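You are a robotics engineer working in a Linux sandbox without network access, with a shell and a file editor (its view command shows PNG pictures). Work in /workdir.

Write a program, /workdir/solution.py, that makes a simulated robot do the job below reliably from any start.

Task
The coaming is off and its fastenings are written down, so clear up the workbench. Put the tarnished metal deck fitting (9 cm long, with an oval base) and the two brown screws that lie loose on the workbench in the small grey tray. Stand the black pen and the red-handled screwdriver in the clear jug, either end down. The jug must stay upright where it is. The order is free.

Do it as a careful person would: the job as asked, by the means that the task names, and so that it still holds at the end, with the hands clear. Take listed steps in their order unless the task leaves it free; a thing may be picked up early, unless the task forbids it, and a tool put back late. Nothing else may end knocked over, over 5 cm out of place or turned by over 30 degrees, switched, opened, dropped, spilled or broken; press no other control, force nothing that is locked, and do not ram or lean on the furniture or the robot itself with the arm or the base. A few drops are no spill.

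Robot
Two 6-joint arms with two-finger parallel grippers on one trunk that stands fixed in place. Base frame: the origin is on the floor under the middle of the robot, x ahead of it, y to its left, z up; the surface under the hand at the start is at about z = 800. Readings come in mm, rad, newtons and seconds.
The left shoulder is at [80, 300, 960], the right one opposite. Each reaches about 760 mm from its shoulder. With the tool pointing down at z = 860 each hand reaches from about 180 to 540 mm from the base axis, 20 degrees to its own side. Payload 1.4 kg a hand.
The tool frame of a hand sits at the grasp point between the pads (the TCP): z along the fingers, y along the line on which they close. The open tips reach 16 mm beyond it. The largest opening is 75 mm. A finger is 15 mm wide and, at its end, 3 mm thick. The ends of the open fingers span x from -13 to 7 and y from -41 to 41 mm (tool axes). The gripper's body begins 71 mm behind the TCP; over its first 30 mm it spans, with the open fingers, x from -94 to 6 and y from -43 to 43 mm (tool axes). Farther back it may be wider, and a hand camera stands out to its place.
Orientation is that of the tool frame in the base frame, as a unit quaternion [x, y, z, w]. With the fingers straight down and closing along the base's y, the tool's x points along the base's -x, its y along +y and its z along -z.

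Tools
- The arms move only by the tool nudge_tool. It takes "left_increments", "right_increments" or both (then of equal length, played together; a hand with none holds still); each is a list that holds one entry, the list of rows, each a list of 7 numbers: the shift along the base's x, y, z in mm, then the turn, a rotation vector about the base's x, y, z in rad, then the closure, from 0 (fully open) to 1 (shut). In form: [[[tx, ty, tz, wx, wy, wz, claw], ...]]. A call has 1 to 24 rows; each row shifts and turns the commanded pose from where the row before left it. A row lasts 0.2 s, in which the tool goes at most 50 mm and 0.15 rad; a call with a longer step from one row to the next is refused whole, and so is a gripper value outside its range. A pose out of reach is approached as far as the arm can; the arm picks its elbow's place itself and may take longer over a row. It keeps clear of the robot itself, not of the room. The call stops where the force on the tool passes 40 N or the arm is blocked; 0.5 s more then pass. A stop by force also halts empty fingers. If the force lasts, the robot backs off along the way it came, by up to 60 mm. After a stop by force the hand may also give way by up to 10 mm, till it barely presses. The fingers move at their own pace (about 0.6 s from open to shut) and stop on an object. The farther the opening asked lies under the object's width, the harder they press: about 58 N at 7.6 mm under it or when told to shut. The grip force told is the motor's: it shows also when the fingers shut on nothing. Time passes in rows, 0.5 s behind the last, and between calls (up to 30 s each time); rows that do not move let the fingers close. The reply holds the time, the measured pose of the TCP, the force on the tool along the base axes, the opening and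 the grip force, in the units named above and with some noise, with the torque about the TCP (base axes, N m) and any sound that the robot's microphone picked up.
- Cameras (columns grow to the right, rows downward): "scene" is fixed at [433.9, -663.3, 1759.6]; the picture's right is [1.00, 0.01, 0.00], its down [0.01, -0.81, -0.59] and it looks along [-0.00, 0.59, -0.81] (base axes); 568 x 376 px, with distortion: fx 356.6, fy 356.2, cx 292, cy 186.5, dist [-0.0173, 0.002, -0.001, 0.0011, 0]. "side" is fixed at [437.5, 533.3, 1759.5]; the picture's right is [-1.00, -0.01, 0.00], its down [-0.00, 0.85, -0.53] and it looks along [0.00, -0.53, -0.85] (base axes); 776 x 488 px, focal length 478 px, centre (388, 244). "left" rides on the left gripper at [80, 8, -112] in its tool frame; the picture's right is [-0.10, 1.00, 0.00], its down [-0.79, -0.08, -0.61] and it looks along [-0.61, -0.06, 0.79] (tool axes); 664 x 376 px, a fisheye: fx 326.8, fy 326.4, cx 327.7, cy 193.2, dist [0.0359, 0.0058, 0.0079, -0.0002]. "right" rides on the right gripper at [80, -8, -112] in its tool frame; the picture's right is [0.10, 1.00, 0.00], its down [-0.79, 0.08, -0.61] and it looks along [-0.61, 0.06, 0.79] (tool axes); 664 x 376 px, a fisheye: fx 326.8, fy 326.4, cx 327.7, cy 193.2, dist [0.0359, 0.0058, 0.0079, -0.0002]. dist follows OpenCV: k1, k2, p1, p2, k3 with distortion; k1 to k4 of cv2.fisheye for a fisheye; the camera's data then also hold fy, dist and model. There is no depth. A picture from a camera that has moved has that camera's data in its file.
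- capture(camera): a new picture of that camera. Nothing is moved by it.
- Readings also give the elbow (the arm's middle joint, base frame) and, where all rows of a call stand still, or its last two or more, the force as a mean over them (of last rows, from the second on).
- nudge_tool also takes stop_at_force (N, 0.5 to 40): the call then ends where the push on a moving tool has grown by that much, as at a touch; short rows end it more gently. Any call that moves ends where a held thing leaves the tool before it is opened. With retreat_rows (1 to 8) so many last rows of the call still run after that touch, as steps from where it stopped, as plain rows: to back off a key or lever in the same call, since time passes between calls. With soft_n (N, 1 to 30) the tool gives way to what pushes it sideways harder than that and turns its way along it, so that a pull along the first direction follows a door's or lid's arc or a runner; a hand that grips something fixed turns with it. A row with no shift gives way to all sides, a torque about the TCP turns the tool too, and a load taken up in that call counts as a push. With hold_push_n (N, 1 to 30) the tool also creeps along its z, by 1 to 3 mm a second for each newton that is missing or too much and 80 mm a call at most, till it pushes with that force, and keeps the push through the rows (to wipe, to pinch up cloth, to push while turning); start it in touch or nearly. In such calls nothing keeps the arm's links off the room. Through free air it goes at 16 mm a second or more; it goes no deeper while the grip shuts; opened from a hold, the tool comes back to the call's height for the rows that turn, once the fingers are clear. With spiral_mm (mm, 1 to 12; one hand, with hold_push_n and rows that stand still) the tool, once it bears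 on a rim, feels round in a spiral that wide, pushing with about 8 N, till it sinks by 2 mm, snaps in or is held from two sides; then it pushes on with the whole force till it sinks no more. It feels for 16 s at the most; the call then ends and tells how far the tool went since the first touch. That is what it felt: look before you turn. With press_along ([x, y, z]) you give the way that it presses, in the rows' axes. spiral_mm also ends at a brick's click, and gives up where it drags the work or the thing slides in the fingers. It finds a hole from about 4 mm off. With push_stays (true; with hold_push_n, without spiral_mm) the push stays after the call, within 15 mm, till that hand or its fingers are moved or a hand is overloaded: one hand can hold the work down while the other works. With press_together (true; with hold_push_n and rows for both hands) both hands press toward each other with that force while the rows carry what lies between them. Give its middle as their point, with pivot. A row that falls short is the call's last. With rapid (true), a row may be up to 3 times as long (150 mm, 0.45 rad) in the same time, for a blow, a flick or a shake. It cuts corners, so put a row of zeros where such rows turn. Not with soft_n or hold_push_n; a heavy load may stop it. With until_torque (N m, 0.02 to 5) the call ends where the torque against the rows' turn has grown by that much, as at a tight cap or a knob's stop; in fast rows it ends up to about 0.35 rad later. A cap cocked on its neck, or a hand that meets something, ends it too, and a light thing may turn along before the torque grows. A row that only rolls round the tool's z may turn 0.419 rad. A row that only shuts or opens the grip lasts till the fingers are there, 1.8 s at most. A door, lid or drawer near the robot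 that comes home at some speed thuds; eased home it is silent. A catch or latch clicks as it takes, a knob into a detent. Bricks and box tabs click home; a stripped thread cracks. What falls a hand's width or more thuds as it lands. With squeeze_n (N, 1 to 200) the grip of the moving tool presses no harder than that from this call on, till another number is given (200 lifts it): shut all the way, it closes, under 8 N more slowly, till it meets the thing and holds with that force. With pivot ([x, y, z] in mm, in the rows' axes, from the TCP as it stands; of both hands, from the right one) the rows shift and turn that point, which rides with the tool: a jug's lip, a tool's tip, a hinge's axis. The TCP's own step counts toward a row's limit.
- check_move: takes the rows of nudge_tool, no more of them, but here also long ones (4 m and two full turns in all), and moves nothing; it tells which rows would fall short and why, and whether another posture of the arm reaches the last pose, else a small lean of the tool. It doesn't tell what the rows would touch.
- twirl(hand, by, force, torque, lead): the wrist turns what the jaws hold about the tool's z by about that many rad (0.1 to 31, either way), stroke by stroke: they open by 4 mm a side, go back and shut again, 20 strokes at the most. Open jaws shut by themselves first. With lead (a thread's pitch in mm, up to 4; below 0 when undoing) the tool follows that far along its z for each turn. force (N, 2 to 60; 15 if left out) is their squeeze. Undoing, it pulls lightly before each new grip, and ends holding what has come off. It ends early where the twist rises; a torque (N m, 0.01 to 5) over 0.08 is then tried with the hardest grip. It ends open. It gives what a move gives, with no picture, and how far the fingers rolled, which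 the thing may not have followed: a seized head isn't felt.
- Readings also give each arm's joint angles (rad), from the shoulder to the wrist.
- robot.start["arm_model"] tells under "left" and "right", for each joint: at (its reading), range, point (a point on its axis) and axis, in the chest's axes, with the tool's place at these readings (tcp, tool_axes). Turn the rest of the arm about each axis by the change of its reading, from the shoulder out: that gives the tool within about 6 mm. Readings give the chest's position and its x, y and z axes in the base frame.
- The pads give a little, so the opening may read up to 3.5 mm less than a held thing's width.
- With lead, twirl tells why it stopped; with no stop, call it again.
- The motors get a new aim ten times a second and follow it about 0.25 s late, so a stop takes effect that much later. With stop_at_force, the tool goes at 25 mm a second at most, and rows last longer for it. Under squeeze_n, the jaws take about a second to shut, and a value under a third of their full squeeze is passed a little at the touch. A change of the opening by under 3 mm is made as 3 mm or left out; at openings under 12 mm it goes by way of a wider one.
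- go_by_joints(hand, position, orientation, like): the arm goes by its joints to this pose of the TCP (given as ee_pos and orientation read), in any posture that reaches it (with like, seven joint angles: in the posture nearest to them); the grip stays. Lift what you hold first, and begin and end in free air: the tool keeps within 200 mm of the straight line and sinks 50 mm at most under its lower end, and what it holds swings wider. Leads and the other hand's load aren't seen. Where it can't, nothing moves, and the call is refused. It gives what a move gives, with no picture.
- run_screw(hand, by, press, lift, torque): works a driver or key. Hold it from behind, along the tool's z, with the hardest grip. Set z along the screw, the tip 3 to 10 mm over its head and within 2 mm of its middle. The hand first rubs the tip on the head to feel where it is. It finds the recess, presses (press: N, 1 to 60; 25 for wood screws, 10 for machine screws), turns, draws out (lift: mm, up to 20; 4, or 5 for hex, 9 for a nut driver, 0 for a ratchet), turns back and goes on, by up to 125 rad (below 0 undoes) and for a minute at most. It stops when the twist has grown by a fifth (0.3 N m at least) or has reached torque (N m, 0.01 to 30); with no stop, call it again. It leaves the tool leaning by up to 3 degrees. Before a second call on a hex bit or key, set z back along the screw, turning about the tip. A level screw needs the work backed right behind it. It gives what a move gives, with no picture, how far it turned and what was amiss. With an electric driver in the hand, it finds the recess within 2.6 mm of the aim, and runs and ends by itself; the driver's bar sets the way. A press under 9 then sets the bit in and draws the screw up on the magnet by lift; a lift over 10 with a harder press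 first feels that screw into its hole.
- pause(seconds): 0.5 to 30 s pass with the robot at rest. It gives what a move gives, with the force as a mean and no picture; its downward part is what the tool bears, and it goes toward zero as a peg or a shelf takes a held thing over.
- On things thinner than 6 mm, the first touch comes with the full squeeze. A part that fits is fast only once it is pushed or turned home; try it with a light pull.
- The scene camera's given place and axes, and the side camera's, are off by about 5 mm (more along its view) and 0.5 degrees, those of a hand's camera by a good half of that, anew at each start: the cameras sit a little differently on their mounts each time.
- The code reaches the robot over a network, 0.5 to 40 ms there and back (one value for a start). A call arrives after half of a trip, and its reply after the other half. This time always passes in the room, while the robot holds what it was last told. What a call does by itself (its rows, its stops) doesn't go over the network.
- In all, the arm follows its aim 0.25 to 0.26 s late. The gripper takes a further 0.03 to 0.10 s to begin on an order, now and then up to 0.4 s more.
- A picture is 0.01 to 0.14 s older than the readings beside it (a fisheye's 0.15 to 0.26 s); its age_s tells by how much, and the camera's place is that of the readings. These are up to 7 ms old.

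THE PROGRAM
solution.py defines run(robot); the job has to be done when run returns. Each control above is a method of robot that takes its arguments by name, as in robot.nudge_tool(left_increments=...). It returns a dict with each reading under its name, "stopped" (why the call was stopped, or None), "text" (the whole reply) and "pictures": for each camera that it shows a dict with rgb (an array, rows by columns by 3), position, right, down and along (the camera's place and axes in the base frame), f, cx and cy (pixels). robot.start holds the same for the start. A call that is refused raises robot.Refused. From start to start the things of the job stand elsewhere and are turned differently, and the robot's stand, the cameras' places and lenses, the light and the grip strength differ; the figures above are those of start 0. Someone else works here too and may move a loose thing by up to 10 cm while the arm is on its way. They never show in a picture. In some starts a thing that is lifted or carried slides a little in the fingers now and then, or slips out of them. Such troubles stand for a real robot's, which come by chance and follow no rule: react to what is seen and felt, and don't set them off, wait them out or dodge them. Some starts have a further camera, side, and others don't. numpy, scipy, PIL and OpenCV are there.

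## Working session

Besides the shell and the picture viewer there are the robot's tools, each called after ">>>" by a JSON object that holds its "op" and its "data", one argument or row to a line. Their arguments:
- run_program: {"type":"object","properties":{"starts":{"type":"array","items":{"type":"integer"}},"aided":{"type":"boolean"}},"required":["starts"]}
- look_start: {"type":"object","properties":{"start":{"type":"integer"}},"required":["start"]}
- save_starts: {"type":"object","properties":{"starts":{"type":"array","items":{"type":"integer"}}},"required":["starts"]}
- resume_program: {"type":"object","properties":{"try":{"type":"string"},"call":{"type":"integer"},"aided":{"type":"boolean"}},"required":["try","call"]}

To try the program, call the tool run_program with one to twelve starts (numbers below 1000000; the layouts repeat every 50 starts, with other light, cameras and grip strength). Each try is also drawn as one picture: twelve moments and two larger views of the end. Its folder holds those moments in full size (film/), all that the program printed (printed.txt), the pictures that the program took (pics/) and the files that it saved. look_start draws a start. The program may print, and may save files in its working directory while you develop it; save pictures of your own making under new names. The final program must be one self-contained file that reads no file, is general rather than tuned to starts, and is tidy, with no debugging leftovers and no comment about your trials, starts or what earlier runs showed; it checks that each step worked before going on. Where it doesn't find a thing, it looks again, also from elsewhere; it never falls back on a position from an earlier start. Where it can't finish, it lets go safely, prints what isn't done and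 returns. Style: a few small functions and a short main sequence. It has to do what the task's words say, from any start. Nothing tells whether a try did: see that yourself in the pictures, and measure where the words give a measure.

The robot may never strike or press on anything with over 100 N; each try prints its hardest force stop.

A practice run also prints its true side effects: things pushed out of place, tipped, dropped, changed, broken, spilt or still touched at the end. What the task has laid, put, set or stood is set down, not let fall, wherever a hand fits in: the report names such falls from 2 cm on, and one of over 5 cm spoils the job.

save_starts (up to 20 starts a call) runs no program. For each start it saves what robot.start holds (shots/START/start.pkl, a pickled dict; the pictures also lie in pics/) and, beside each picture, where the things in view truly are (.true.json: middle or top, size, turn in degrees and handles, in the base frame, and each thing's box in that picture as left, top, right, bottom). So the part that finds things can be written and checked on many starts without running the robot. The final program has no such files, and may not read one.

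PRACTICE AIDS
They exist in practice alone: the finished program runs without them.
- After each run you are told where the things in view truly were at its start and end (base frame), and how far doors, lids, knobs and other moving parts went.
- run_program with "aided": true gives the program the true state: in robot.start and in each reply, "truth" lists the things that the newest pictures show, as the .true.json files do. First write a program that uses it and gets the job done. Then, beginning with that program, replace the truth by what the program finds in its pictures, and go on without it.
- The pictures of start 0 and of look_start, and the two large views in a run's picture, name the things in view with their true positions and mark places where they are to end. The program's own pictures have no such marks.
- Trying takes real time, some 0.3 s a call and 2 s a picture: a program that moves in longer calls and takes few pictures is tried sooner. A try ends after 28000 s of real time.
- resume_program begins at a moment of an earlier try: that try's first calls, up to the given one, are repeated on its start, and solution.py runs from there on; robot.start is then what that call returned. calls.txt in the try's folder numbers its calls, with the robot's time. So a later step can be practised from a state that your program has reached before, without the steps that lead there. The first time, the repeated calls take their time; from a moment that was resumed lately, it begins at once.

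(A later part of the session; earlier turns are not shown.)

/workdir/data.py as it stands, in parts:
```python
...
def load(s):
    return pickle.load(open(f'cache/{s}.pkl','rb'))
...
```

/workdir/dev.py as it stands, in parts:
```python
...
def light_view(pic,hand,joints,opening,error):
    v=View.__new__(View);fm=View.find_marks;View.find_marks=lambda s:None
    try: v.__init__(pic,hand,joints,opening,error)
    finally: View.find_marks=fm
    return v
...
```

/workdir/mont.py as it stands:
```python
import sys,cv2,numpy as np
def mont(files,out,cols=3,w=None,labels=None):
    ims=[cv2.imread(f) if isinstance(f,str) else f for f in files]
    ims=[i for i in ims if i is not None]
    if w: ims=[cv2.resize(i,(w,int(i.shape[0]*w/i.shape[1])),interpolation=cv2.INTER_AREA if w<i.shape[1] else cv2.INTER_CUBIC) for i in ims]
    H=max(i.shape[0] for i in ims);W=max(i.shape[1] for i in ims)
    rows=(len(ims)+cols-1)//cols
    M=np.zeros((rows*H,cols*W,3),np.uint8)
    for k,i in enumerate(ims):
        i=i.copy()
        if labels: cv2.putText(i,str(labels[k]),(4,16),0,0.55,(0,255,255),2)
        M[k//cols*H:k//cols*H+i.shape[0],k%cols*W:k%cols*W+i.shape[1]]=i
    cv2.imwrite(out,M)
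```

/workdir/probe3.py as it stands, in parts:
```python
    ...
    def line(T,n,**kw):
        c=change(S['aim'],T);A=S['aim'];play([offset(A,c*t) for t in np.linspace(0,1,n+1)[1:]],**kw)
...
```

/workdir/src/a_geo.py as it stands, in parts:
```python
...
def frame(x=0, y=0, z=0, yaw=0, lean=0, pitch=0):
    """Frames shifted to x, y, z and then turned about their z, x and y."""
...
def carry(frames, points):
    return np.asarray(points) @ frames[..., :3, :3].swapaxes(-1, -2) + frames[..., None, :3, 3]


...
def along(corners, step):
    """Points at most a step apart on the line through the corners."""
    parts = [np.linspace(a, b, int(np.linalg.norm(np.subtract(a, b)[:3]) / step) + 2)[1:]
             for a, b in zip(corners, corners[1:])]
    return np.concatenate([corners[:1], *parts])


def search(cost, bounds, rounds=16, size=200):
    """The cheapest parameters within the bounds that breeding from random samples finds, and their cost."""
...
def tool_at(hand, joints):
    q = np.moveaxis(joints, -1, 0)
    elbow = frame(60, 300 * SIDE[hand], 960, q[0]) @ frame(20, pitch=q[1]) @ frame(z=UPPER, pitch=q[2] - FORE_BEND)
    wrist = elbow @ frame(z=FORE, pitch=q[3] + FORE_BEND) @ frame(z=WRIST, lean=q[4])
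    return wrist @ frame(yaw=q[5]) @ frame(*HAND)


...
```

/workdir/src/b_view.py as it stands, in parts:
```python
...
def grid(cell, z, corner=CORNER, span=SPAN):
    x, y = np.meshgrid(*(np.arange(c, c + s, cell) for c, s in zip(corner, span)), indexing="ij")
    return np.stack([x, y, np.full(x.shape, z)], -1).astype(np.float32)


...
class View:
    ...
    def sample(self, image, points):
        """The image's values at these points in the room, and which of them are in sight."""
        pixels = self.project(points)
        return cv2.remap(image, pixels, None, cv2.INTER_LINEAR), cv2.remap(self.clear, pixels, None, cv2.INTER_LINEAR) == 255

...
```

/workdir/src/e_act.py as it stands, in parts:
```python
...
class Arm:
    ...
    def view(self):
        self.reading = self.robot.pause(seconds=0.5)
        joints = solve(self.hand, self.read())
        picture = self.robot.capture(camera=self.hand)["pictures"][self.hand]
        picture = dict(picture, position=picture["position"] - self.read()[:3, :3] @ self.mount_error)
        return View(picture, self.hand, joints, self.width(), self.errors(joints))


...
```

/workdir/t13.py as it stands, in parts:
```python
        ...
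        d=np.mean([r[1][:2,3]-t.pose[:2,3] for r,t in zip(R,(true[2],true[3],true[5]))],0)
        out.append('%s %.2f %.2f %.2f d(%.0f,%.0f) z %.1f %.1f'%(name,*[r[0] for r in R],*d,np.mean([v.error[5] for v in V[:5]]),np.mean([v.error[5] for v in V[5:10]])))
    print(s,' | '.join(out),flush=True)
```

```bash
cd /workdir; cat src/e_act.py; cat hooks.py; cat build.sh
```

```text
# ---------------------------------------------------------------- one arm

class Arm:
    """Moves in true poses: what its camera's views have shown about the errors of its readings is made up for."""

    def __init__(self, robot, hand):
        self.robot, self.hand, self.reading = robot, hand, robot.start
        self.aim, self.opening, self.load, self.grip = self.read(), self.width(), None, None
        self.learn([])
        first = View(robot.start["pictures"][hand], hand, solve(hand, self.aim))
        self.mount_error = finger_shift(first, self.aim, self.opening / 2)

    def read(self):
        pose = frame(*self.reading[f"{self.hand}_ee_pos"])
        pose[:3, :3] = Rotation.from_quat(self.reading[f"{self.hand}_orientation"]).as_matrix()
        return pose

    def width(self):
        return self.reading[f"{self.hand}_gripper_width"]

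    def holds(self):
        return self.load is not None and self.width() > 1.2

    def learn(self, views):
        own = [view for view in views if view.hand == self.hand]
        self.postures = np.reshape([view.joints for view in own], (-1, 6))
        self.weights = np.linalg.solve(error_covariance(own), np.ravel([view.error for view in own])) if own else []

    def errors(self, joints):
        return (error_link(joints.reshape(-1, 6), self.postures) @ self.weights).reshape(joints.shape)

    def joints(self, poses):
        return solve(self.hand, offset(poses, -self.errors(solve(self.hand, poses))))

    def poses(self, joints):
        return offset(tool_at(self.hand, joints), self.errors(joints))

    def pose(self):
        return self.poses(solve(self.hand, self.read()))

    def balls(self, poses, joints):
        if self.load is None:
            return hand_balls(poses, joints, self.opening)
        load = carry_balls(poses @ np.linalg.inv(self.grip), outline(self.load))
        return np.concatenate([hand_balls(poses, joints, self.width()), load], -2)

    def play(self, aims, **options):
        """Send the tool through these poses, as its readings have them; tells whether all of them were played."""
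        closure = float(np.clip(1 - self.opening / 75, 0, 1))
        for first in range(0, len(aims), 24):
            part = aims[first:first + 24]
            rows = [[*np.roll(change(a, b), 3).tolist(), closure] for a, b in zip([self.aim, *part], part)]
            self.reading = self.robot.nudge_tool(**{f"{self.hand}_increments": [rows]}, **options)
            self.aim, stopped = part[-1], self.reading["stopped"]
            if stopped or "short by" in self.reading["text"] or apart(self.aim, self.read()) > 60:
                self.aim = self.read()
                require(not stopped or "left the tool" in stopped, stopped)
                return False
        return True

    def follow(self, corners, pace):
        """Go through the corners; where a call is cut short, go on from there."""
        for _ in range(4):
            if self.play(steps(self.hand, [self.aim, *corners], pace)):
                return
            gaps = [apart(self.aim, corner) for corner in corners]
            if gaps[-1] < 25:
                return
            corners = corners[min(np.argmin(gaps) + 1, len(corners) - 1):]
        raise Trouble(f"the {self.hand} arm falls short")

    def travel(self, room, pose):
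        self.follow(tool_at(self.hand, plan_route(self, room, solve(self.hand, self.aim), self.joints(pose))), 35)

    def sink(self, depth):
        """Creep down till the tool bears on something, or has gone about that deep."""
        bottom = self.read()[2, 3] - depth
        while True:
            self.aim = self.read()
            self.play([self.aim] * 5, hold_push_n=3, press_along=[0, 0, -1])
            sunk, self.aim = self.aim[2, 3] - self.read()[2, 3], self.read()
            if sunk < 3 or self.aim[2, 3] < bottom:
                return

    def touch_down(self, pose):
        """Go straight down till something is touched near this pose; tells how far above the pose that was."""
        for height in (45, 20):
            self.follow([tool_at(self.hand, self.joints(above(pose, height)))], 14)
            self.aim = self.read()  # the next move makes up for the arm's lag
        self.sink(self.pose()[2, 3] - pose[2, 3] + 10)
        return self.pose()[2, 3] - pose[2, 3]

    def set_fingers(self, opening):
        self.opening = opening
        self.play([self.aim] * 3)

    def rise(self, height=HOVER, back=0):
        """Go up, and at once back along the fingers. Against the joints' friction, straight up takes an outward aim."""
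        start = self.aim if back else frame(*frame(yaw=solve(self.hand, self.aim)[0])[:2, 0] * 6) @ self.aim
        self.follow([above(start, 25, back), above(start, height + 15, back)], 16)
        self.aim = offset(self.aim, change(self.aim, self.read()) / 2)  # half the gap is the lag on the way down

    def let_go(self, back=0):
        self.load = None
        self.set_fingers(self.width() + 14)
        self.rise(HOVER, back)

    def view(self):
        self.reading = self.robot.pause(seconds=0.5)
        joints = solve(self.hand, self.read())
        picture = self.robot.capture(camera=self.hand)["pictures"][self.hand]
        picture = dict(picture, position=picture["position"] - self.read()[:3, :3] @ self.mount_error)
        return View(picture, self.hand, joints, self.width(), self.errors(joints))


# ---------------------------------------------------------------- the job

SURE = {"tray": 0.4, "screwdriver": 0.5, "jug": 0.28, "pen": 0.52, "fitting": 0.6, "screw": 0.28}  # least scores
LOOKOUTS = (470, 330, -1.05, 0.35), (450, 170, -0.26, 0.25), (300, 100, -0.44, 0.04), (270, 290, 0, 0), (290, 440, 0, 0)


class Job:
    def __init__(self, robot):
        self.robot, self.views, self.clutter = robot, [], False
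        self.arms = [Arm(robot, hand) for hand in SIDE]
        tray, jug = Thing("tray", 130, 90, 0), Thing("jug", 120, 120, 0)
        self.loose = [Thing("screw", 37, 10, 4, tray), Thing("screw", 37, 10, 4, tray), Thing("fitting", 86, 35, 3, tray),
                      Thing("pen", 132, 12, 5.5, jug), Thing("screwdriver", 133, 26, 13, jug)]
        self.things = [tray, jug, *self.loose]

    def others(self, thing=None):
        return [other for other in self.things if other is not thing and other.pose is not None and not other.done]

    def room(self, without=None):
        return Room(self.others(without), self.clutter)

    def nearest_arm(self, thing):
        return min(self.arms, key=lambda arm: abs(thing.pose[1, 3] - 300 * SIDE[arm.hand]))

    def park(self, arms):
        for arm in arms:
            pose = tool(290, 440 * SIDE[arm.hand], 1005)
            if np.linalg.norm(arm.pose()[:3, 3] - pose[:3, 3]) > 40:
                arm.travel(self.room(), pose)

    def keep(self, views):
        self.views += views
        for arm in self.arms:
            arm.learn(self.views)

    def look_round(self):
        """Views of the whole bench, from above everything that stands on it; from other places each time."""
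        self.park(self.arms)
        views, turn = [], RANDOM.uniform(0, 0.3) * bool(self.views)
        for arm in self.arms:
            arm.opening, side = 0, SIDE[arm.hand]
            for x, y, yaw, tilt in LOOKOUTS:
                arm.travel(Room([]), tool(x, y * side, 1005, (yaw + turn) * side, tilt))
                views.append(arm.view())
        for camera in sorted(set(self.robot.start["pictures"]) - set(SIDE)):
            views.append(View(self.robot.capture(camera=camera)["pictures"][camera]))
        register(views, self.views[:12], 160)
        for view in views:
            view.find_marks()
        register(views, self.views[:12])
        self.keep(views)
        return views

    def survey(self):
        """Find the goals, what still lies on the bench, and what else is in the way."""
        views = self.look_round()
        odd = mosaic(views, "odd", grid(2, BENCH + 5))
        near, far = bench_extent(odd)
        self.bench, found = [(near, -600), (far, 600)], []
        for thing in sorted(self.things, key=lambda thing: (thing.done, list(SURE).index(thing.kind))):
            score, pose = locate(thing, views, found, self.bench)
            thing.lost = score < SURE[thing.kind] * (1.3 if thing.done else 1)
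            if not thing.lost:
                turn = handle_direction(pose, views) if thing.kind == "jug" else heading(pose)
                thing.pose, thing.done = frame(*pose[:3, 3], turn), False
                found.append(thing)
        points = grid(2, BENCH)
        strange = (odd > 0.6) & (gaps_to(found, points) > 15) & (points[..., 0] < far)
        self.clutter = ndimage.binary_opening(strange, np.ones((11, 11)))
        self.clutter |= (points[..., 0] < near) | (points[..., 0] > far + 18)  # a rail runs behind the bench

    def inspect(self, arm, thing, next_pose):
        """Look closely at the thing's place. If it has been moved, look from farther off, and then closely again."""
        wide = False
        for _ in range(4):
            arm.travel(self.room(), plan_look(arm, self.room(), self.room(thing), thing, next_pose, wide))
            view = arm.view()
            register([view], self.views[:12] + self.views[12:][-6:], 30)
            self.keep([view])
            place, reach = thing.pose[:2, 3], 20 if thing.kind == "jug" else 125
            score, pose = locate(thing, [view], self.others(thing), self.bench, place, reach)
            seen = score > SURE[thing.kind]
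            if seen:
                thing.pose = frame(*pose[:3, 3], heading(thing.pose if thing.kind == "jug" else pose))
                if not wide and np.linalg.norm(pose[:2, 3] - place) < 15:
                    return
            elif wide:
                break
            wide = not seen
        thing.lost = True
        raise Trouble(f"the {thing.kind} isn't where it was")

    def stopover(self, thing):
        return OnBench(self.nearest_arm(thing.goal), self.room(thing))

    def surroundings(self, thing):
        """What the thing must not touch as it is put down, and what it may."""
        return Room(self.others(thing), self.clutter, thing.goal), Room([other for other in self.loose if other.done])

    def plan_pick(self, thing, arms):
        """The cost, arm, tool pose, grip, opening and spot that bring the thing to its goal, or else nearer to it."""
        room, surroundings, plans = self.room(), self.surroundings(thing), []
        for spot, arm in product([InJug() if thing.goal.kind == "jug" else InTray(), self.stopover(thing)], arms):
            def cost(*values):
                _, grips, pick = picking(arm, room, thing, thing.pose, *values[:6])
                return pick + putting(arm, *surroundings, thing, grips, spot, *values[6:])[1]
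            values, least = search(cost, grip_bounds(thing, spot.to_stand) + spot.bounds)
            plans.append((least, arm, *picking(arm, room, thing, thing.pose, *values[:6])[:2], values[5], spot))
        return min(plans, key=lambda plan: plan[0])

    def plan_put(self, arm, spot):
        plan = partial(putting, arm, *self.surroundings(arm.load), arm.load, arm.grip, spot)
        values, least = search(lambda *values: plan(*values)[1], spot.bounds)
        require(least < IMPOSSIBLE, f"there is no room for the {arm.load.kind}")
        return plan(*values)[0]

    def pick(self, thing):
        """Take the thing; tells with which arm, and the spot that the grip is meant for."""
        near = self.nearest_arm(thing), self.nearest_arm(thing.goal)
        _, arm, pose, *_ = self.plan_pick(thing, [arm for arm in self.arms if arm in near])
        self.park([other for other in self.arms if other is not arm])
        arm.opening = 75
        self.inspect(arm, thing, above(pose))
        cost, _, pose, grip, arm.opening, spot = self.plan_pick(thing, [arm])
        require(cost < IMPOSSIBLE, f"there is no good grip on the {thing.kind}")
        arm.travel(self.room(), above(pose))
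        if arm.touch_down(pose) < 22:
            arm.set_fingers(min(arm.opening, thing.width + 12))
            arm.sink(10)  # leaning fingers come off the bench as they close
            arm.load, arm.grip = thing, grip
            arm.set_fingers(0)
        arm.rise()
        require(arm.holds(), f"the {thing.kind} isn't in the fingers")
        thing.pose, thing.lost = None, True
        return arm, spot

    def put(self, arm, spot):
        """Set the arm's load down at the spot, and let go only where it lands about as low as planned."""
        thing = arm.load
        for leeway in spot.leeway + np.array([0, 5, 15]):
            if spot.is_goal:
                self.inspect(arm, thing.goal, above(self.plan_put(arm, spot), *spot.approach))
            pose = self.plan_put(arm, spot)
            arm.travel(self.room(), above(pose, *spot.approach))
            require(arm.holds(), f"the {thing.kind} has slipped out")
            if arm.touch_down(pose) < leeway or not arm.holds():
                rest = pose @ np.linalg.inv(arm.grip)
                thing.pose = rest if spot.is_goal else frame(*rest[:2, 3], BENCH + thing.level, heading(rest))
                thing.done, thing.lost, thing.moves = spot.is_goal, False, thing.moves + 1
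                return arm.let_go(*spot.approach[1:])
            arm.follow([tool_at(arm.hand, arm.joints(above(pose, *spot.approach)))], 16)
        raise Trouble(f"the {thing.kind} can't be set down")

    def free_hands(self):
        """Set down what the hands still hold: on a free part of the bench, or else on what lies below."""
        for arm in self.arms:
            for _ in range(2):
                if arm.holds():
                    self.attempt(lambda: self.put(arm, self.stopover(arm.load)))
            if arm.holds():
                self.attempt(lambda: arm.sink(400))
                self.attempt(arm.let_go)
            arm.load = None

    def attempt(self, step):
        try:
            step()
            return True
        except (Trouble, self.robot.Refused) as trouble:
            print(trouble)
            return False

    def stow(self, thing):
        """Bring the thing to its goal, by way of the bench if it needs another grip."""
        for _ in range(5):
            if not (thing.done or thing.lost or thing.goal.lost):
                self.attempt(lambda: self.put(*self.pick(thing)))
                self.free_hands()


def run(robot):
    job = Job(robot)
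    for arm in job.arms:
        job.attempt(lambda: arm.rise(90))
    job.attempt(job.survey)
    for _ in range(4):
        for thing in job.loose:
            job.stow(thing)
        if job.attempt(job.survey) and all(thing.done for thing in job.loose):
            return
    job.attempt(lambda: job.park(job.arms))
    for thing in job.loose:
        if not thing.done:
            print(f"not done: the {thing.kind} isn't known to be in the {thing.goal.kind}")


# ======== dev hooks
import pickle as _pk, time as _tm, traceback as _tb
cv2.setNumThreads(1)
try:
    import ctypes as _ct
        for _fn in ('openblas_set_num_threads', 'openblas_set_num_threads64_', 'scipy_openblas_set_num_threads', 'scipy_openblas_set_num_threads64_'):
            if hasattr(_ct.CDLL(_l), _fn): getattr(_ct.CDLL(_l), _fn)(1)
except Exception: pass
_LOG, _EV, _S = [], open('events.txt', 'w'), {'known': {}, 'costs': []}
_CALLS = open('moves.txt', 'w')
def _say(*a): print('%6.1f' % _S.get('t', 0), *a, file=_EV, flush=True)
def _f(T): return '(%.0f,%.0f|%.0f)' % (*T[:2, 3], np.degrees(np.arctan2(T[1, 0], T[0, 0])))
def _tf(T): return '(%.0f,%.0f,%.0f|h%.0f t%.0f l%.0f)' % (*T[:3, 3], np.degrees(np.arctan2(-T[0, 1], T[1, 1])), np.degrees(np.arctan2(-T[2, 0], -T[2, 2])), np.degrees(np.arcsin(T[2, 1])))
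_NAMES = {'tray': 'screw tray', 'jug': 'measuring jug', 'screw': 'old bronze screw', 'fitting': 'fairlead', 'pen': 'black pen', 'screwdriver': 'red screwdriver'}
def _near(kind, near):
    c = [t for t in _S.get('truth') or [] if t['name'] == _NAMES[kind]]
    return min(c, key=lambda t: np.linalg.norm(np.subtract(t['centre'], near[:3, 3]))) if c else None
def _true(kind, near):
    t = _near(kind, near)
    if not t: return ''
    a = np.radians(t['yaw']); p = np.array(t['centre'][:2]) - 16 * (kind == 'jug') * np.array([np.cos(a), np.sin(a)])
    per = 360 if kind in ('pen', 'screwdriver') else 180
    return 'off(%.0f,%.0f,%.0f) z%.0f' % (*(near[:2, 3] - p), (kind != 'jug') * ((np.degrees(np.arctan2(near[1, 0], near[0, 0]) - a) + 180 * (kind == 'pen') + per / 2) % per - per / 2), t['centre'][2])
def _moves(truth):
    K = _S['known']
    for t in truth or []:
        old = K.setdefault(t['name'], [])
        if 'centre' not in t: continue
        d = [np.linalg.norm(np.subtract(t['centre'], c)) for c in old]
        if d and min(d) > 4 and len(old) >= sum(u['name'] == t['name'] for u in truth) and _S.get('t', 0) > 45:
            _say('   MOVED', t['name'], np.round(t['centre']), 'by %.0f' % min(d))
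        if not d or min(d) > 4: old.append(t['centre'])
class _Robot:
    def __init__(s, r): s.r, s.start, s.Refused = r, r.start, r.Refused; _moves(r.start.get('truth'))
    def __getattr__(s, n):
        def call(**k):
            r = getattr(s.r, n)(**k)
            if 'time_s' in r: _S['t'] = r['time_s']
            if n == 'capture': _S['truth'] = r.get('truth'); _moves(_S['truth'])
            if n != 'capture': print('%.1f' % _S.get('t', 0), n, [(h, len(v[0])) for h, v in k.items() if 'incr' in h], *[(h[0], np.round(r[h + '_ee_pos']).tolist(), np.round(r[h + '_ft_force']).tolist(), r[h + '_gripper_width']) for h in SIDE if h + '_increments' in k], file=_CALLS)
            if r.get('stopped'): _say('STOPPED', r['stopped'])
            for line in r.get('text', '').split('\n'):
                if any(w in line for w in ('sound', 'thud', 'short', 'reach', 'click', 'heard')): _say('TEXT', line[:200])
            return r
        return call
def _wrap(owner, name, after):
    old = owner[name] if isinstance(owner, dict) else getattr(owner, name)
    def new(*a, **k):
        try: r = old(*a, **k)
        except Trouble as e:
            if not getattr(e, 'said', 0): _say('TROUBLE', name, e); e.said = 1
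            raise
        after(r, *a); return r
    if isinstance(owner, dict): owner[name] = new
    else: setattr(owner, name, new)
_vi = View.__init__
def _view_init(s, *a, **k):
    _vi(s, *a, **k); s.args = a[:4]; s.truth = _S.get('truth'); s.t = _S.get('t'); s.guess = s.error; s.held = None; _LOG.append(s)
View.__init__ = _view_init
def _av(v, arm):
    if arm.load is not None:
        v.held = (arm.load.kind, arm.grip, arm.read())
        P = arm.pose() @ np.linalg.inv(arm.grip); t = _near(arm.load.kind, P)
        if t: _say('  held v%d' % _LOG.index(v), arm.load.kind, 'w', arm.width(), 'true centre in planned frame', carry(np.linalg.inv(P), [t['centre']])[0].round())
_wrap(Arm, 'view', _av)
_FINDS = []
def _loc(r, th, views, others, *a):
    _FINDS.append((th.kind, [_LOG.index(v) for v in views], r, [(o.kind, o.pose) for o in others], a))
    e = views[0].error - views[0].guess
    _say('find', th.kind, 'v%d' % _LOG.index(views[0]), '%.2f' % r[0], _f(r[1]), 'done' if th.done else _true(th.kind, r[1]), 'reg %.1fdeg %.1fmm' % (np.degrees(np.linalg.norm(e[:3])), np.linalg.norm(e[3:])) if len(views) == 1 else '')
_wrap(globals(), 'locate', _loc)
_wrap(globals(), 'search', lambda r, *a: _S['costs'].append(round(float(r[1]), 1)))
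def _pp(r, job, th, arms): _say('plan_pick', th.kind, r[1].hand, _tf(r[2]), 'open %.0f' % r[4], type(r[5]).__name__, _S['costs'][-2 * len(arms):]); _S['costs'] = []
_wrap(Job, 'plan_pick', _pp)
_wrap(Job, 'plan_put', lambda r, job, arm, spot: _say('plan_put', type(spot).__name__, _tf(r), _S['costs'][-1], 'clear %.0f' % job.surroundings(arm.load)[0].clearance(hand_balls(r, arm.joints(r), arm.load.width + 10))))
_wrap(Arm, 'touch_down', lambda r, arm, pose: _say('  touch high %.1f' % r, 'miss', change(pose, arm.pose())[3:5].round(1), np.degrees(change(pose, arm.pose())[:3]).round(1), 'Fz', arm.reading[arm.hand + '_ft_force'][2], 'w', arm.width()))
def _td(r, arm, pose):
    if arm.load is not None:
        arm.robot.capture(camera='scene'); P = arm.pose() @ np.linalg.inv(arm.grip); t = _near(arm.load.kind, P)
        if t: _say('  landed', arm.load.kind, 'true-est', np.subtract(t['centre'], P[:3, 3]).round(), 'z', t['centre'][2], 'tilt', t.get('tilt'))
_wrap(Arm, 'touch_down', _td)
_otd = Arm.touch_down
def _pre(arm, pose):
    if arm.load is not None and arm.load.goal.kind == 'jug' and pose[2, 3] > 880:
        arm.robot.capture(camera='scene'); P = arm.pose() @ np.linalg.inv(arm.grip); t = _near(arm.load.kind, P)
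        if t: _say('  hover est-plan %.0f' % (arm.pose()[2, 3] - pose[2, 3] - 176), 'true foot over rim', t['foot_top_z'][0] - 945, 'true-est', np.subtract(t['centre'], P[:3, 3]).round())
    return _otd(arm, pose)
Arm.touch_down = _pre
_wrap(Arm, 'sink', lambda r, arm, d: d == 10 and _say('  resink z %.1f' % arm.pose()[2, 3]))
_wrap(Arm, 'set_fingers', lambda r, arm, o: _say('  grip %.0f -> w %.1f f %.0f' % (o, arm.width(), arm.reading[arm.hand + '_grip_force'])))
_wrap(Arm, 'rise', lambda r, arm, *h: _say('  rose w %.1f z %.0f' % (arm.width(), arm.pose()[2, 3])))
def _fo(r, arm, *a):
    c = change(arm.aim, arm.read())
    if np.linalg.norm(c[3:]) > 32 or np.linalg.norm(c[:3]) > 0.08: _say('  LAG', c[3:].round(), np.degrees(c[:3]).round())
_wrap(Arm, 'follow', _fo)
def _pr(r, arm, room, *a):
    fr = room.free_air(arm.balls(arm.poses(r), r))
    if fr.min() < 15: _say('  route free %.0f (%.0f,%.0f)' % (fr.min(), fr[0], fr[-1]))
_wrap(globals(), 'plan_route', _pr)
for _n in ('pick', 'put', 'survey', 'inspect', 'park'): _wrap(Job, _n, lambda *a: None)
_wrap(globals(), 'finger_shift', lambda r, *a: _say('mount', r.round(1)))
def _lg(r, arm, *a):
    arm.robot.capture(camera='scene'); _say('  after', [(t['name'][-6:], t.get('tilt'), t['centre'][2]) for t in _S.get('truth') or [] if t['name'] in ('black pen', 'red screwdriver') and t['centre'][2] > 830])
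_wrap(Arm, 'let_go', _lg)
_run = run
def run(robot):
    t0 = _tm.process_time()
    try: _run(_Robot(robot))
    finally:
        _CALLS.close()
        _say('end cpu %.0f' % (_tm.process_time() - t0))
        _say('maxrss', __import__('resource').getrusage(0).ru_maxrss // 1000)
        _pk.dump(([(*(list(v.args) + [None, None, 0])[:4], v.error) if len(v.args) > 1 else (v.args[0], None, None, 0, v.error) for v in _LOG], [(v.t, v.truth, v.held) for v in _LOG], _FINDS), open('log.pkl', 'wb'))
#!/bin/sh
cd /workdir; cat src/a_geo.py src/b_view.py src/c_find.py src/d_plan.py src/e_act.py > solution.py
[ "$1" = final ] || cat hooks.py >> solution.py
```

```bash
cd /workdir; cat t40.py; ls -lt v | head -5; ls runs | tail -30; cat ev.py; cat jg.sh; cat s1.py; cat sub.py; cat dev.py
```

```text
from dev import *
def held_views():
    out=[]
    for d in sorted(glob.glob('runs/0[12]*_start*/log.pkl')):
        d=d.split('/')[1]
        if int(d[:3])<12: continue
        V,T,F=load_run(d)
        for i,(a,t) in enumerate(zip(V,T)):
            if len(t)>2 and t[2] and t[2][0] in ('pen','screwdriver'):
                v=light_view(*a[:4],np.zeros(6));P=tool_at(a[1],a[2])
                if int(d[:3])<15:
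                    s=pickle.load(open(f'shots/{int(d.split("start")[1])}/start.pkl','rb'));h=a[1];P0=read_pose(s,h)
                    sh=finger_shift(light_view(s['pictures'][h],h,solve(h,P0),0,np.zeros(6)),P0,s[h+'_gripper_width']/2)
                    v=light_view(dict(a[0],position=a[0]['position']-P[:3,:3]@sh),*a[1:4],np.zeros(6))
                tr=[u for u in t[1] or [] if u['name']==NAMES[t[2][0]]]
                c=carry(np.linalg.inv(offset(P,a[4])@np.linalg.inv(t[2][1])),[tr[0]['centre']])[0] if tr else np.full(3,np.nan)
                out.append((d,i,t[2][0],t[2][1],v.picture,a[1:4],c,tr and tr[0]['size']))
    return out
if __name__=='__main__':
    H=held_views();pickle.dump(H,open('cache2/held.pk','wb'));print(len(H),{(h[2],str(h[7])) for h in H})
    rows=[]
    for kind,w in (('pen',12),('screwdriver',22)):
        ims=[]
        for d,i,k,g,pic,a,c,_ in H:
            if k!=kind: continue
            v=light_view(pic,*a,np.zeros(6));P=tool_at(*a[:2])@np.linalg.inv(g)
            im=v.sample(pic['rgb'],carry(P,grid(.5 if kind=='pen' else .7,0,(-75,-w),(115,2*w))))[0][::-1,:,::-1].copy()
            im=np.uint8(255*(im/255)**.7);cv2.putText(im,'%.0f'%c[2],(2,14),0,.45,(0,255,0));ims.append(im)
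        r=np.hstack(ims[-22:]);rows.append(cv2.resize(r,None,fx=1320/r.shape[1],fy=1320/r.shape[1]))
    cv2.imwrite('v/a.png',np.vstack(rows))
total 2368
-rw-r--r-- 1 agent agent  832534 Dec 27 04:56 a.png
-rw-r--r-- 1 agent agent 1586242 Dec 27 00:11 b.png
012_start10
012_start4
012_start6
012_start7
012_start8
012_start9
013_start10
013_start11
013_start12
013_start13
013_start14
013_start8
014_start8
015_start11
015_start15
015_start16
015_start17
015_start20
015_start21
016_start16
017_start17
018_start17
019_start17
020_start17
021_start16
021_start17
021_start68
021_start69
021_start72
021_start73
import sys,re
# terse view of events: only what is unusual
for d in sys.argv[1:]:
    print('==',d);L=open(f'runs/{d}/events.txt').read().split('\n');last=''
    for l in L:
        show=False
        if re.search('TROUBLE|TEXT|LAG|route free|end cpu',l): show=True
        if 'MOVED' in l and re.search('jug|tray|wedge|battery|charger',l): show=True
        m=re.search(r'find (\w+) v\d+ ([-\d.]+) \S+ off\(([-\d]+),([-\d]+),([-\d]+)\)',l)
        if m:
            k,s,x,y,a=m.group(1),*map(float,m.groups()[1:])
            if (x*x+y*y)**.5>(11 if k=='fitting' else 6) or abs(a)>12 or s<{'jug':.35,'pen':.3,'fitting':.35,'screw':.45}.get(k,.6): show=True
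        m=re.search(r'touch high ([-\d.]+) miss \[\s*([-\d.]+)\s+([-\d.]+)',l)
        if m and (abs(float(m.group(1)))>6 or max(abs(float(m.group(2))),abs(float(m.group(3))))>5): show=True
        m=re.search(r'held v\d+ (\w+) .*frame \[(.*)\]',l)
        if m:
            v=[float(x) for x in m.group(2).split()];v[2]-=16*(m.group(1)=='fitting')
            show=max(map(abs,v))>8
        if 'plan_p' in l: last=l
        if show:
            if 'touch' in l or 'gripped' in l:
                if last: print(last);last=''
            print(l[:150])
for d in "$@"; do echo == $d; grep -E "InJug|hover|landed (pen|screwd).*z 8[4-9]|after \[\(|MOVED meas|held v[0-9]+ (pen|screwd)|TROUBLE|STOPPED" runs/$d/events.txt | grep -v plan_pick | cut -c1-140 | sed 's/true centre in planned frame//'; done
from dev import *
import sys
ims=[];labs=[]
for a in sys.argv[1:]:
    d,idx=a.split(':');V,T,F=load_run(d)
    for i in map(int,idx.split(',')):
        v=light_view(*V[i]);im=V[i][0]['rgb'][...,::-1].copy()
        for k,ids,(sc,pose),_,_ in F:
            if ids==[i]: draw_thing(im,v,k,pose)
        ims.append(im);labs.append(f'{d} v{i}')
mont(ims,'v/a.png',cols=2,labels=labs)
def sub(p,pairs):
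    s=open(p).read()
    for a,b in pairs:
        assert a in s,(p,a)
        s=s.replace(a,b)
    open(p,'w').write(s)
import sys,time,pickle,glob,os
for _f in ('src/a_geo.py','src/b_view.py','src/c_find.py','src/d_plan.py','devtruth.py'):
    if os.path.exists(_f): exec(compile(open(_f).read(),_f,'exec'))
from mont import mont
np.set_printoptions(suppress=True,precision=2,linewidth=200)
def read_pose(r,h):
    T=np.eye(4);T[:3,3]=r[h+'_ee_pos'];T[:3,:3]=Rotation.from_quat(r[h+'_orientation']).as_matrix();return T
def view_of(l,error=np.zeros(6)):
    h=l['cam']
    return View(l['pic'],h,solve(h,read_pose(l['read'],h)),l['read'][h+'_gripper_width'],error) if h in SIDE else View(l['pic'],error=error)
def light_view(pic,hand,joints,opening,error):
    v=View.__new__(View);fm=View.find_marks;View.find_marks=lambda s:None
    try: v.__init__(pic,hand,joints,opening,error)
    finally: View.find_marks=fm
    return v
def load2(s):
    D,T=pickle.load(open(f'cache2/{s}.pkl','rb'));return [light_view(*d) for d in D],T
def starts2(): return sorted(int(os.path.basename(f)[:-4]) for f in glob.glob('cache2/*.pkl'))
def load_run(d):
    V,T,F=pickle.load(open(f'runs/{d}/log.pkl','rb'))[:3]
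    return V,T,F
def draw_thing(im,view,kind,pose,col=(0,255,0),s=1):
    L,W={'tray':(130,90),'jug':(120,120),'screw':(37,10),'fitting':(86,35),'pen':(132,12),'screwdriver':(133,26)}[kind]
    b=outline(Thing(kind,L,W,0))
    if kind in('tray','jug'): pts=b[::6,:3]
    else: pts=np.array([(-L/2,-W/2,0),(L/2,-W/2,0),(L/2,W/2,0),(-L/2,W/2,0),(L/2+6,0,0)])
    for p in view.project(carry(pose,pts)): cv2.circle(im,tuple(int(x) for x in (p+.5)*s),1,col,-1)
```

View /workdir/v/a.png

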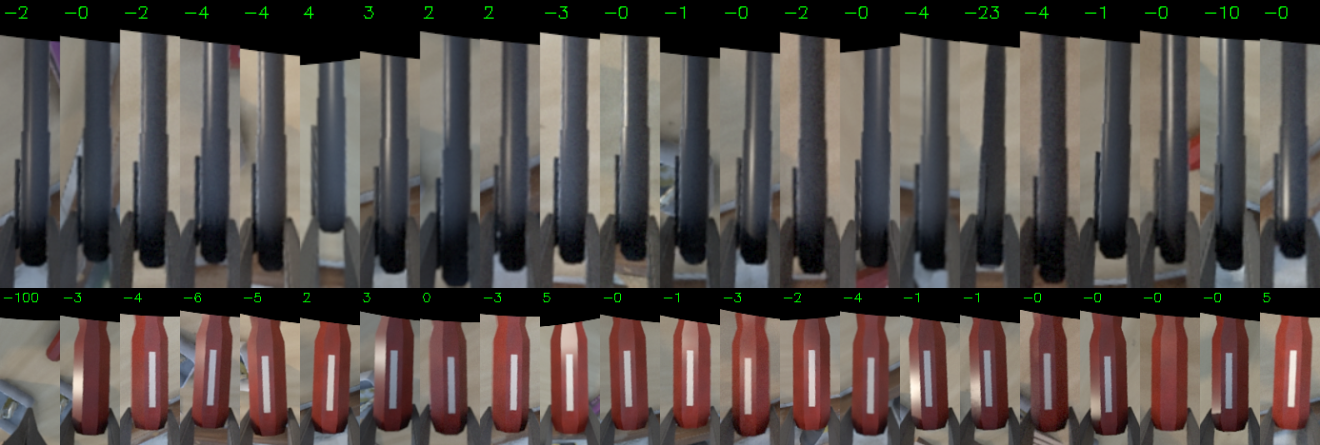

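```bash
cd /workdir; export OMP_NUM_THREADS=1 OPENBLAS_NUM_THREADS=1; cat > t41.py <<'E'
from dev import *
H=pickle.load(open('cache2/held.pk','rb'))
for n,h in enumerate(H): print(n,h[0],h[1],h[2],'w%.1f'%h[5][2],h[6].round(),np.round(np.linalg.inv(h[3])[:3,3]),'%.0f'%np.degrees(np.arcsin(np.linalg.inv(h[3])[2,0])))
E
python3 t41.py
```

```text
0 012_start10 17 pen w12.7 [-1.  2. -6.] [50. -0. 34.] 23
1 012_start10 19 screwdriver w25.4 [ 6. -5. -4.] [53.  1. 27.] 22
2 012_start10 20 screwdriver w25.4 [ 7. -1. -5.] [53.  1. 27.] 22
3 012_start10 21 screwdriver w25.4 [ 6. -0. -4.] [53.  1. 27.] 22
4 012_start10 22 screwdriver w25.4 [ 6. -1. -5.] [53.  1. 27.] 22
5 012_start10 23 screwdriver w25.4 [ 6.  0. -6.] [53.  1. 27.] 22
6 012_start4 22 pen w10.0 [-4. -0. -5.] [53.  0. 26.] 14
7 012_start4 25 screwdriver w25.3 [ 2.  4. -8.] [53. -0. 28.] 24
8 012_start6 21 pen w12.6 [-2.  1. -2.] [50. -0. 30.] 19
9 012_start6 23 screwdriver w24.8 [ 7.  1. -3.] [53.  1. 27.] 22
10 012_start7 20 pen w12.8 [ 1.  3. -0.] [46. -0. 34.] 24
11 012_start7 22 screwdriver w0.0 [  43.   79. -100.] [53. -1. 27.] 20
12 012_start7 37 screwdriver w25.3 [-0.  2. -3.] [53. -0. 29.] 24
13 012_start8 19 pen w12.8 [ 0.  2. -2.] [46. -0. 33.] 24
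14 012_start8 21 screwdriver w26.4 [ 5. -2. -4.] [53. -1. 28.] 21
15 012_start9 21 pen w12.4 [-1. -1. -4.] [51.  0. 31.] 20
16 012_start9 24 screwdriver w25.4 [ 5.  4. -6.] [54. -0. 26.] 22
17 013_start10 20 pen w12.7 [ 1.  3. -4.] [51.  0. 30.] 19
18 013_start10 22 screwdriver w25.6 [ 3.  1. -5.] [52.  1. 29.] 23
19 013_start11 27 pen w9.9 [14.  4.  4.] [52.  0. 27.] 16
20 013_start12 20 pen w12.7 [-1. -3.  3.] [51.  0. 31.] 20
21 013_start12 23 screwdriver w25.5 [ 4. -1.  2.] [54.  0. 27.] 23
22 013_start13 23 pen w12.6 [-7.  2.  2.] [46.  0. 33.] 24
23 013_start13 25 screwdriver w25.5 [8. 6. 3.] [53.  1. 20.] 15
24 013_start14 22 pen w12.6 [-2.  1.  2.] [46. -0. 33.] 24
25 013_start14 24 screwdriver w26.7 [ 2. -2.  0.] [54. -1. 22.] 15
26 013_start8 22 pen w12.8 [ 1.  1. -3.] [48. -0. 33.] 23
27 013_start8 24 screwdriver w26.7 [ 3. -1. -3.] [53. -1. 27.] 20
28 015_start11 23 pen w12.7 [ 3.  0. -0.] [49. -0. 32.] 20
29 015_start11 26 screwdriver w25.3 [3. 4. 5.] [53. -1. 24.] 19
30 015_start15 21 pen w12.7 [ 1.  0. -1.] [53. -0. 24.] 12
31 015_start15 24 screwdriver w25.4 [ 5. -3. -0.] [54.  0. 27.] 22
32 015_start16 25 pen w12.7 [-0.  3. -0.] [50. -0. 35.] 24
33 015_start16 27 screwdriver w25.4 [ 6.  3. -1.] [54.  1. 25.] 19
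34 015_start17 23 pen w12.7 [-0.  8. -2.] [48. -0. 35.] 24
35 015_start17 25 screwdriver w25.8 [-0.  3. -3.] [54.  1. 26.] 19
36 015_start20 25 pen w12.6 [ 0. -2. -0.] [50. -0. 34.] 22
37 015_start20 28 screwdriver w25.2 [ 6. -2. -2.] [53.  1. 26.] 21
38 015_start21 22 pen w12.8 [-2.  5. -4.] [49.  0. 35.] 24
39 015_start21 24 screwdriver w25.7 [ 2.  3. -4.] [53. -1. 27.] 22
40 021_start16 22 pen w10.5 [ -6.   1. -23.] [48. -0. 34.] 24
41 021_start16 27 screwdriver w25.4 [ 4. -1. -1.] [53.  0. 28.] 23
42 021_start16 28 screwdriver w25.4 [ 5. -1. -1.] [53.  0. 28.] 23
43 021_start17 21 pen w12.7 [-4.  9. -4.] [48. -0. 36.] 25
44 021_start17 23 screwdriver w25.5 [ 7.  7. -0.] [54.  1. 25.] 19
45 021_start68 22 pen w12.6 [ 1.  3. -1.] [49. -0. 34.] 23
46 021_start68 28 screwdriver w25.3 [ 1.  2. -0.] [53.  0. 27.] 23
47 021_start69 22 pen w12.6 [ 2. -0. -0.] [47. -0. 35.] 25
48 021_start69 27 screwdriver w25.2 [ 5.  0. -0.] [53. -1. 29.] 24
49 021_start72 21 pen w10.8 [ -3.   8. -10.] [47. -0. 32.] 21
50 021_start72 23 screwdriver w25.5 [ 3.  8. -0.] [53.  1. 28.] 23
51 021_start73 22 pen w12.5 [ 1.  0. -0.] [50. -0. 34.] 23
52 021_start73 24 screwdriver w25.4 [4. 1. 5.] [53. -0. 26.] 21
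```

```bash
cd /workdir; export OMP_NUM_THREADS=1 OPENBLAS_NUM_THREADS=1; cat > t42.py <<'E'
from dev import *
H=pickle.load(open('cache2/held.pk','rb'))
ims=[]
for n in (47,51,40,49,46,48):
    d,i,k,g,pic,a,c,_=H[n]
    v=light_view(pic,*a,np.zeros(6));P=tool_at(*a[:2])@np.linalg.inv(g)
    w=12 if k=='pen' else 18
    im=v.sample(pic['rgb'],carry(P,grid(.15,0,(-75,-w),(115,2*w))))[0][::-1,:,::-1].copy()
    im=np.uint8(255*(im/255)**.6)
    for x in range(-70,40,10):
        r=int((40-x)/.15);cv2.line(im,(0,r),(10,r),(0,255,0));cv2.putText(im,str(x),(12,r+4),0,.35,(0,255,0))
    for y in range(-15,16,5):
        cc=int((y+w)/.15);cv2.line(im,(cc,0),(cc,130),(0,255,255))
    ims.append(im)
cv2.imwrite('v/a.png',np.hstack(ims))
E
python3 t42.py
```

```text
(no output)
```

View /workdir/v/a.png

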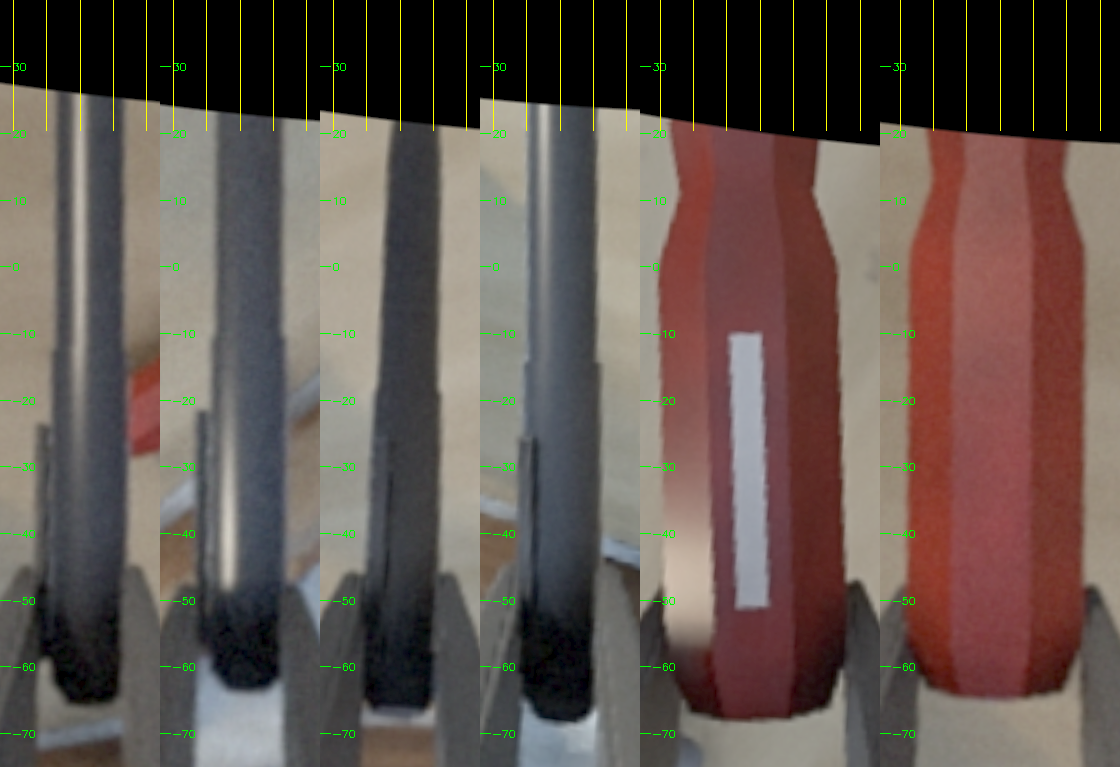

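```bash
cd /workdir; export OMP_NUM_THREADS=1 OPENBLAS_NUM_THREADS=1; cat > t43.py <<'E'
from dev import *
H=pickle.load(open('cache2/held.pk','rb'))
PROFILES={'pen':[(-66,0),(-66,3),(-62,5.55),(-13,5.55),(-12,4.85),(18,4.85)],
 'screwdriver':[(-67,0),(-66,9),(-58,13),(1,13),(12,10),(17,10.5)]}
def edges(profile):
    x,y=along(profile,1.5).T
    way=np.c_[-np.gradient(y),np.gradient(x),0*x];way/=np.linalg.norm(way,axis=1,keepdims=True)
    e=np.c_[x,y,0*x,way]
    return np.r_[e,e*[1,-1,1,1,-1,1]]
def contrast(view,frames,edge,st=.4):
    shades=np.log(view.smooth+np.float32(40))
    inside,outside=[view.sample(shades,carry(frames,edge[:,:3]+s*edge[:,3:]))[0] for s in (-st,st)]
    return np.tanh(np.linalg.norm(inside-outside,axis=-1)/.5).mean(1)
def fit(v,P,kind,g):
    e=edges(PROFILES[kind])
    def held(pivot,slide,aside,yaw,drop):
        return frame(0,aside,10+drop,yaw,0,pivot)@frame(z=-10)@np.linalg.inv(g)@frame(slide)
    def cost(*p):
        return (p[0]/4)**2+(p[4]/40)**2+(p[1]/150)**2-contrast(v,P@held(*p),e)
    r,c=search(cost,[(-.9,.4),(-12,15),(-3,3),(-.06,.06),(-4,4)],20,200)
    return r,c,held(*r),cost(*np.zeros((5,1)))
if __name__=='__main__':
  ims=[]
  for n,(d,i,k,g,pic,a,c,_) in sorted(enumerate(H),key=lambda h:h[1][2]):
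    v=light_view(pic,*a,np.zeros(6));P=tool_at(*a[:2])
    t=time.time();r,co,T,c0=fit(v,P,k,g);r2,co2,_,_=fit(v,P,k,g)
    print(n,k[:3],'true',c.round(),'fit',(g@T)[:3,3].round(),'pivot %.0f %.0f'%(np.degrees(r[0]),np.degrees(r2[0])),r[1:].round(2),'%.2f %.2f'%(co,co2))
E
python3 t43.py
```

```text
0 pen true [-1.  2. -6.] fit [-6.  1. 10.] pivot 9 8 [-4.98 -0.32 -0.02 -1.84] -0.75 -0.75
6 pen true [-4. -0. -5.] fit [-6.  0.  2.] pivot 4 5 [-6.29 -0.15 -0.    0.69] -0.76 -0.76
8 pen true [-2.  1. -2.] fit [-1.  2.  6.] pivot 5 5 [-0.37 -1.15 -0.02 -1.65] -0.73 -0.73
10 pen true [ 1.  3. -0.] fit [1. 3. 7.] pivot 6 4 [ 1.18 -1.99 -0.02 -1.42] -0.69 -0.69
13 pen true [ 0.  2. -2.] fit [-1.  1.  4.] pivot 2 8 [ 0.15 -0.6  -0.02 -2.76] -0.80 -0.81
15 pen true [-1. -1. -4.] fit [1. 2. 6.] pivot 4 1 [ 1.63 -1.03 -0.03 -2.12] -0.74 -0.74
17 pen true [ 1.  3. -4.] fit [-4.  1. 10.] pivot 10 12 [-3.26 -0.08 -0.02 -1.22] -0.73 -0.72
19 pen true [14.  4.  4.] fit [-6.  0.  9.] pivot 14 13 [-5.97 -0.53  0.01  3.32] -0.68 -0.68
20 pen true [-1. -3.  3.] fit [-4.  2.  7.] pivot 7 7 [-4.04 -0.87 -0.02 -0.94] -0.74 -0.74
22 pen true [-7.  2.  2.] fit [-11.   3.  12.] pivot 12 9 [-8.78 -1.97 -0.03 -3.76] -0.67 -0.67
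24 pen true [-2.  1.  2.] fit [-2.  2.  5.] pivot 4 3 [-1.67 -0.63 -0.02 -1.94] -0.70 -0.70
26 pen true [ 1.  1. -3.] fit [-1.  2.  8.] pivot 8 8 [-0.02 -0.57 -0.03 -1.2 ] -0.82 -0.82
28 pen true [ 3.  0. -0.] fit [2. 2. 2.] pivot 1 -1 [ 2.18 -1.01 -0.02 -1.04] -0.73 -0.74
30 pen true [ 1.  0. -1.] fit [ -1.   4. -16.] pivot -17 -19 [ 1.5  -1.35 -0.02  0.82] -0.70 -0.70
32 pen true [-0.  3. -0.] fit [-0.  3.  3.] pivot 2 4 [-0.19 -1.32 -0.03 -0.55] -0.75 -0.75
34 pen true [-0.  8. -2.] fit [-3.  1.  3.] pivot 2 2 [-2.63 -0.35 -0.01 -2.01] -0.77 -0.77
36 pen true [ 0. -2. -0.] fit [-2.  2.  6.] pivot 5 5 [-1.09 -1.77 -0.01 -1.19] -0.80 -0.80
38 pen true [-2.  5. -4.] fit [-3.  3.  6.] pivot 7 4 [-2.99 -0.88 -0.03 -0.39] -0.70 -0.71
40 pen true [ -6.   1. -23.] fit [ -5.   1. -20.] pivot -21 -20 [-0.95  0.13 -0.02  1.25] -0.81 -0.81
43 pen true [-4.  9. -4.] fit [-7.  1.  3.] pivot 0 -2 [-5.69 -0.46 -0.02 -2.62] -0.72 -0.72
45 pen true [ 1.  3. -1.] fit [1. 3. 8.] pivot 7 8 [ 1.92 -0.84 -0.04 -1.01] -0.82 -0.82
47 pen true [ 2. -0. -0.] fit [-0.  2.  5.] pivot 4 5 [ 0.16 -0.8  -0.02 -0.69] -0.70 -0.70
49 pen true [ -3.   8. -10.] fit [-3. -1. 10.] pivot 9 7 [-1.98  0.25 -0.02 -2.17] -0.77 -0.78
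51 pen true [ 1.  0. -0.] fit [3. 1. 4.] pivot 3 4 [ 3.32 -0.43 -0.02 -2.  ] -0.72 -0.72
1 scr true [ 6. -5. -4.] fit [ 1. -3.  5.] pivot 5 1 [1.66 0.76 0.04 0.03] -0.72 -0.73
2 scr true [ 7. -1. -5.] fit [ 2. -3.  4.] pivot 1 -1 [ 2.65  0.74  0.04 -2.35] -0.67 -0.68
3 scr true [ 6. -0. -4.] fit [ 2. -3.  2.] pivot -1 3 [ 3.67  0.47  0.05 -3.61] -0.73 -0.72
4 scr true [ 6. -1. -5.] fit [ 2. -3.  2.] pivot -1 -0 [ 3.88  0.41  0.04 -4.  ] -0.71 -0.71
5 scr true [ 6.  0. -6.] fit [ 3. -3.  2.] pivot -2 0 [ 4.05  0.54  0.05 -4.  ] -0.71 -0.69
7 scr true [ 2.  4. -8.] fit [ 0. -3.  0.] pivot -3 -3 [ 1.93  0.48  0.04 -3.9 ] -0.70 -0.70
9 scr true [ 7.  1. -3.] fit [5. 1. 2.] pivot 1 1 [ 5.86 -0.69  0.   -1.23] -0.68 -0.68
11 scr true [  43.   79. -100.] fit [-3. -7. 22.] pivot 22 2 [ 2.34  3.   -0.03 -1.08] -0.13 -0.13
12 scr true [-0.  2. -3.] fit [-1.  1. -0.] pivot -3 0 [ 0.27  0.16 -0.03 -2.69] -0.75 -0.74
14 scr true [ 5. -2. -4.] fit [ 3. -0. -1.] pivot -3 -2 [ 3.82  0.08  0.   -2.24] -0.78 -0.79
16 scr true [ 5.  4. -6.] fit [4. 3. 0.] pivot -1 -1 [ 4.64  0.44 -0.06 -1.74] -0.65 -0.65
18 scr true [ 3.  1. -5.] fit [-1. -3.  3.] pivot -0 -0 [ 0.27  0.99  0.04 -3.57] -0.66 -0.67
21 scr true [ 4. -1.  2.] fit [ 0.  2. -0.] pivot -3 -4 [ 1.15  0.22 -0.04 -2.63] -0.72 -0.73
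23 scr true [8. 6. 3.] fit [ 2.  6. 13.] pivot 10 12 [ 4.23 -1.52 -0.05 -4.  ] -0.60 -0.60
25 scr true [ 2. -2.  0.] fit [-1. -3.  4.] pivot 5 4 [-0.71  0.62  0.02 -0.58] -0.69 -0.69
27 scr true [ 3. -1. -3.] fit [1. 1. 0.] pivot -1 -0 [ 1.82 -0.26 -0.01 -1.69] -0.77 -0.77
29 scr true [3. 4. 5.] fit [ 1. -1.  2.] pivot -1 0 [ 1.71  0.38  0.02 -3.27] -0.67 -0.67
31 scr true [ 5. -3. -0.] fit [ 3. -2.  2.] pivot -2 1 [ 4.56 -0.15  0.04 -3.83] -0.73 -0.73
33 scr true [ 6.  3. -1.] fit [3. 2. 4.] pivot 4 3 [ 3.08 -0.74 -0.01  0.  ] -0.63 -0.63
35 scr true [-0.  3. -3.] fit [-1.  1.  2.] pivot -1 1 [ 0.38 -0.42  0.   -3.66] -0.67 -0.67
37 scr true [ 6. -2. -2.] fit [2. 1. 5.] pivot 3 3 [ 2.92 -0.9   0.01 -1.72] -0.73 -0.73
39 scr true [ 2.  3. -4.] fit [-1.  0. -1.] pivot -3 -4 [ 0.25  0.28 -0.01 -2.56] -0.68 -0.68
41 scr true [ 4. -1. -1.] fit [ 3. -2.  2.] pivot -1 -2 [ 4.09  0.06  0.04 -3.27] -0.74 -0.74
42 scr true [ 5. -1. -1.] fit [ 3. -2.  2.] pivot -1 -1 [ 4.35  0.06  0.04 -3.35] -0.70 -0.70
44 scr true [ 7.  7. -0.] fit [ 2. -1.  3.] pivot -1 5 [ 3.19  0.21  0.02 -3.4 ] -0.70 -0.69
46 scr true [ 1.  2. -0.] fit [-1. -2.  3.] pivot -1 1 [ 0.66  0.39  0.03 -3.34] -0.80 -0.80
48 scr true [ 5.  0. -0.] fit [ 2. -0. -1.] pivot -3 -2 [ 3.19  0.64 -0.   -2.38] -0.78 -0.78
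50 scr true [ 3.  8. -0.] fit [2. 0. 2.] pivot -1 -0 [ 2.77  0.33 -0.01 -2.72] -0.82 -0.82
52 scr true [4. 1. 5.] fit [4. 3. 0.] pivot -3 -1 [ 4.94 -0.13 -0.04 -3.51] -0.70 -0.70
```

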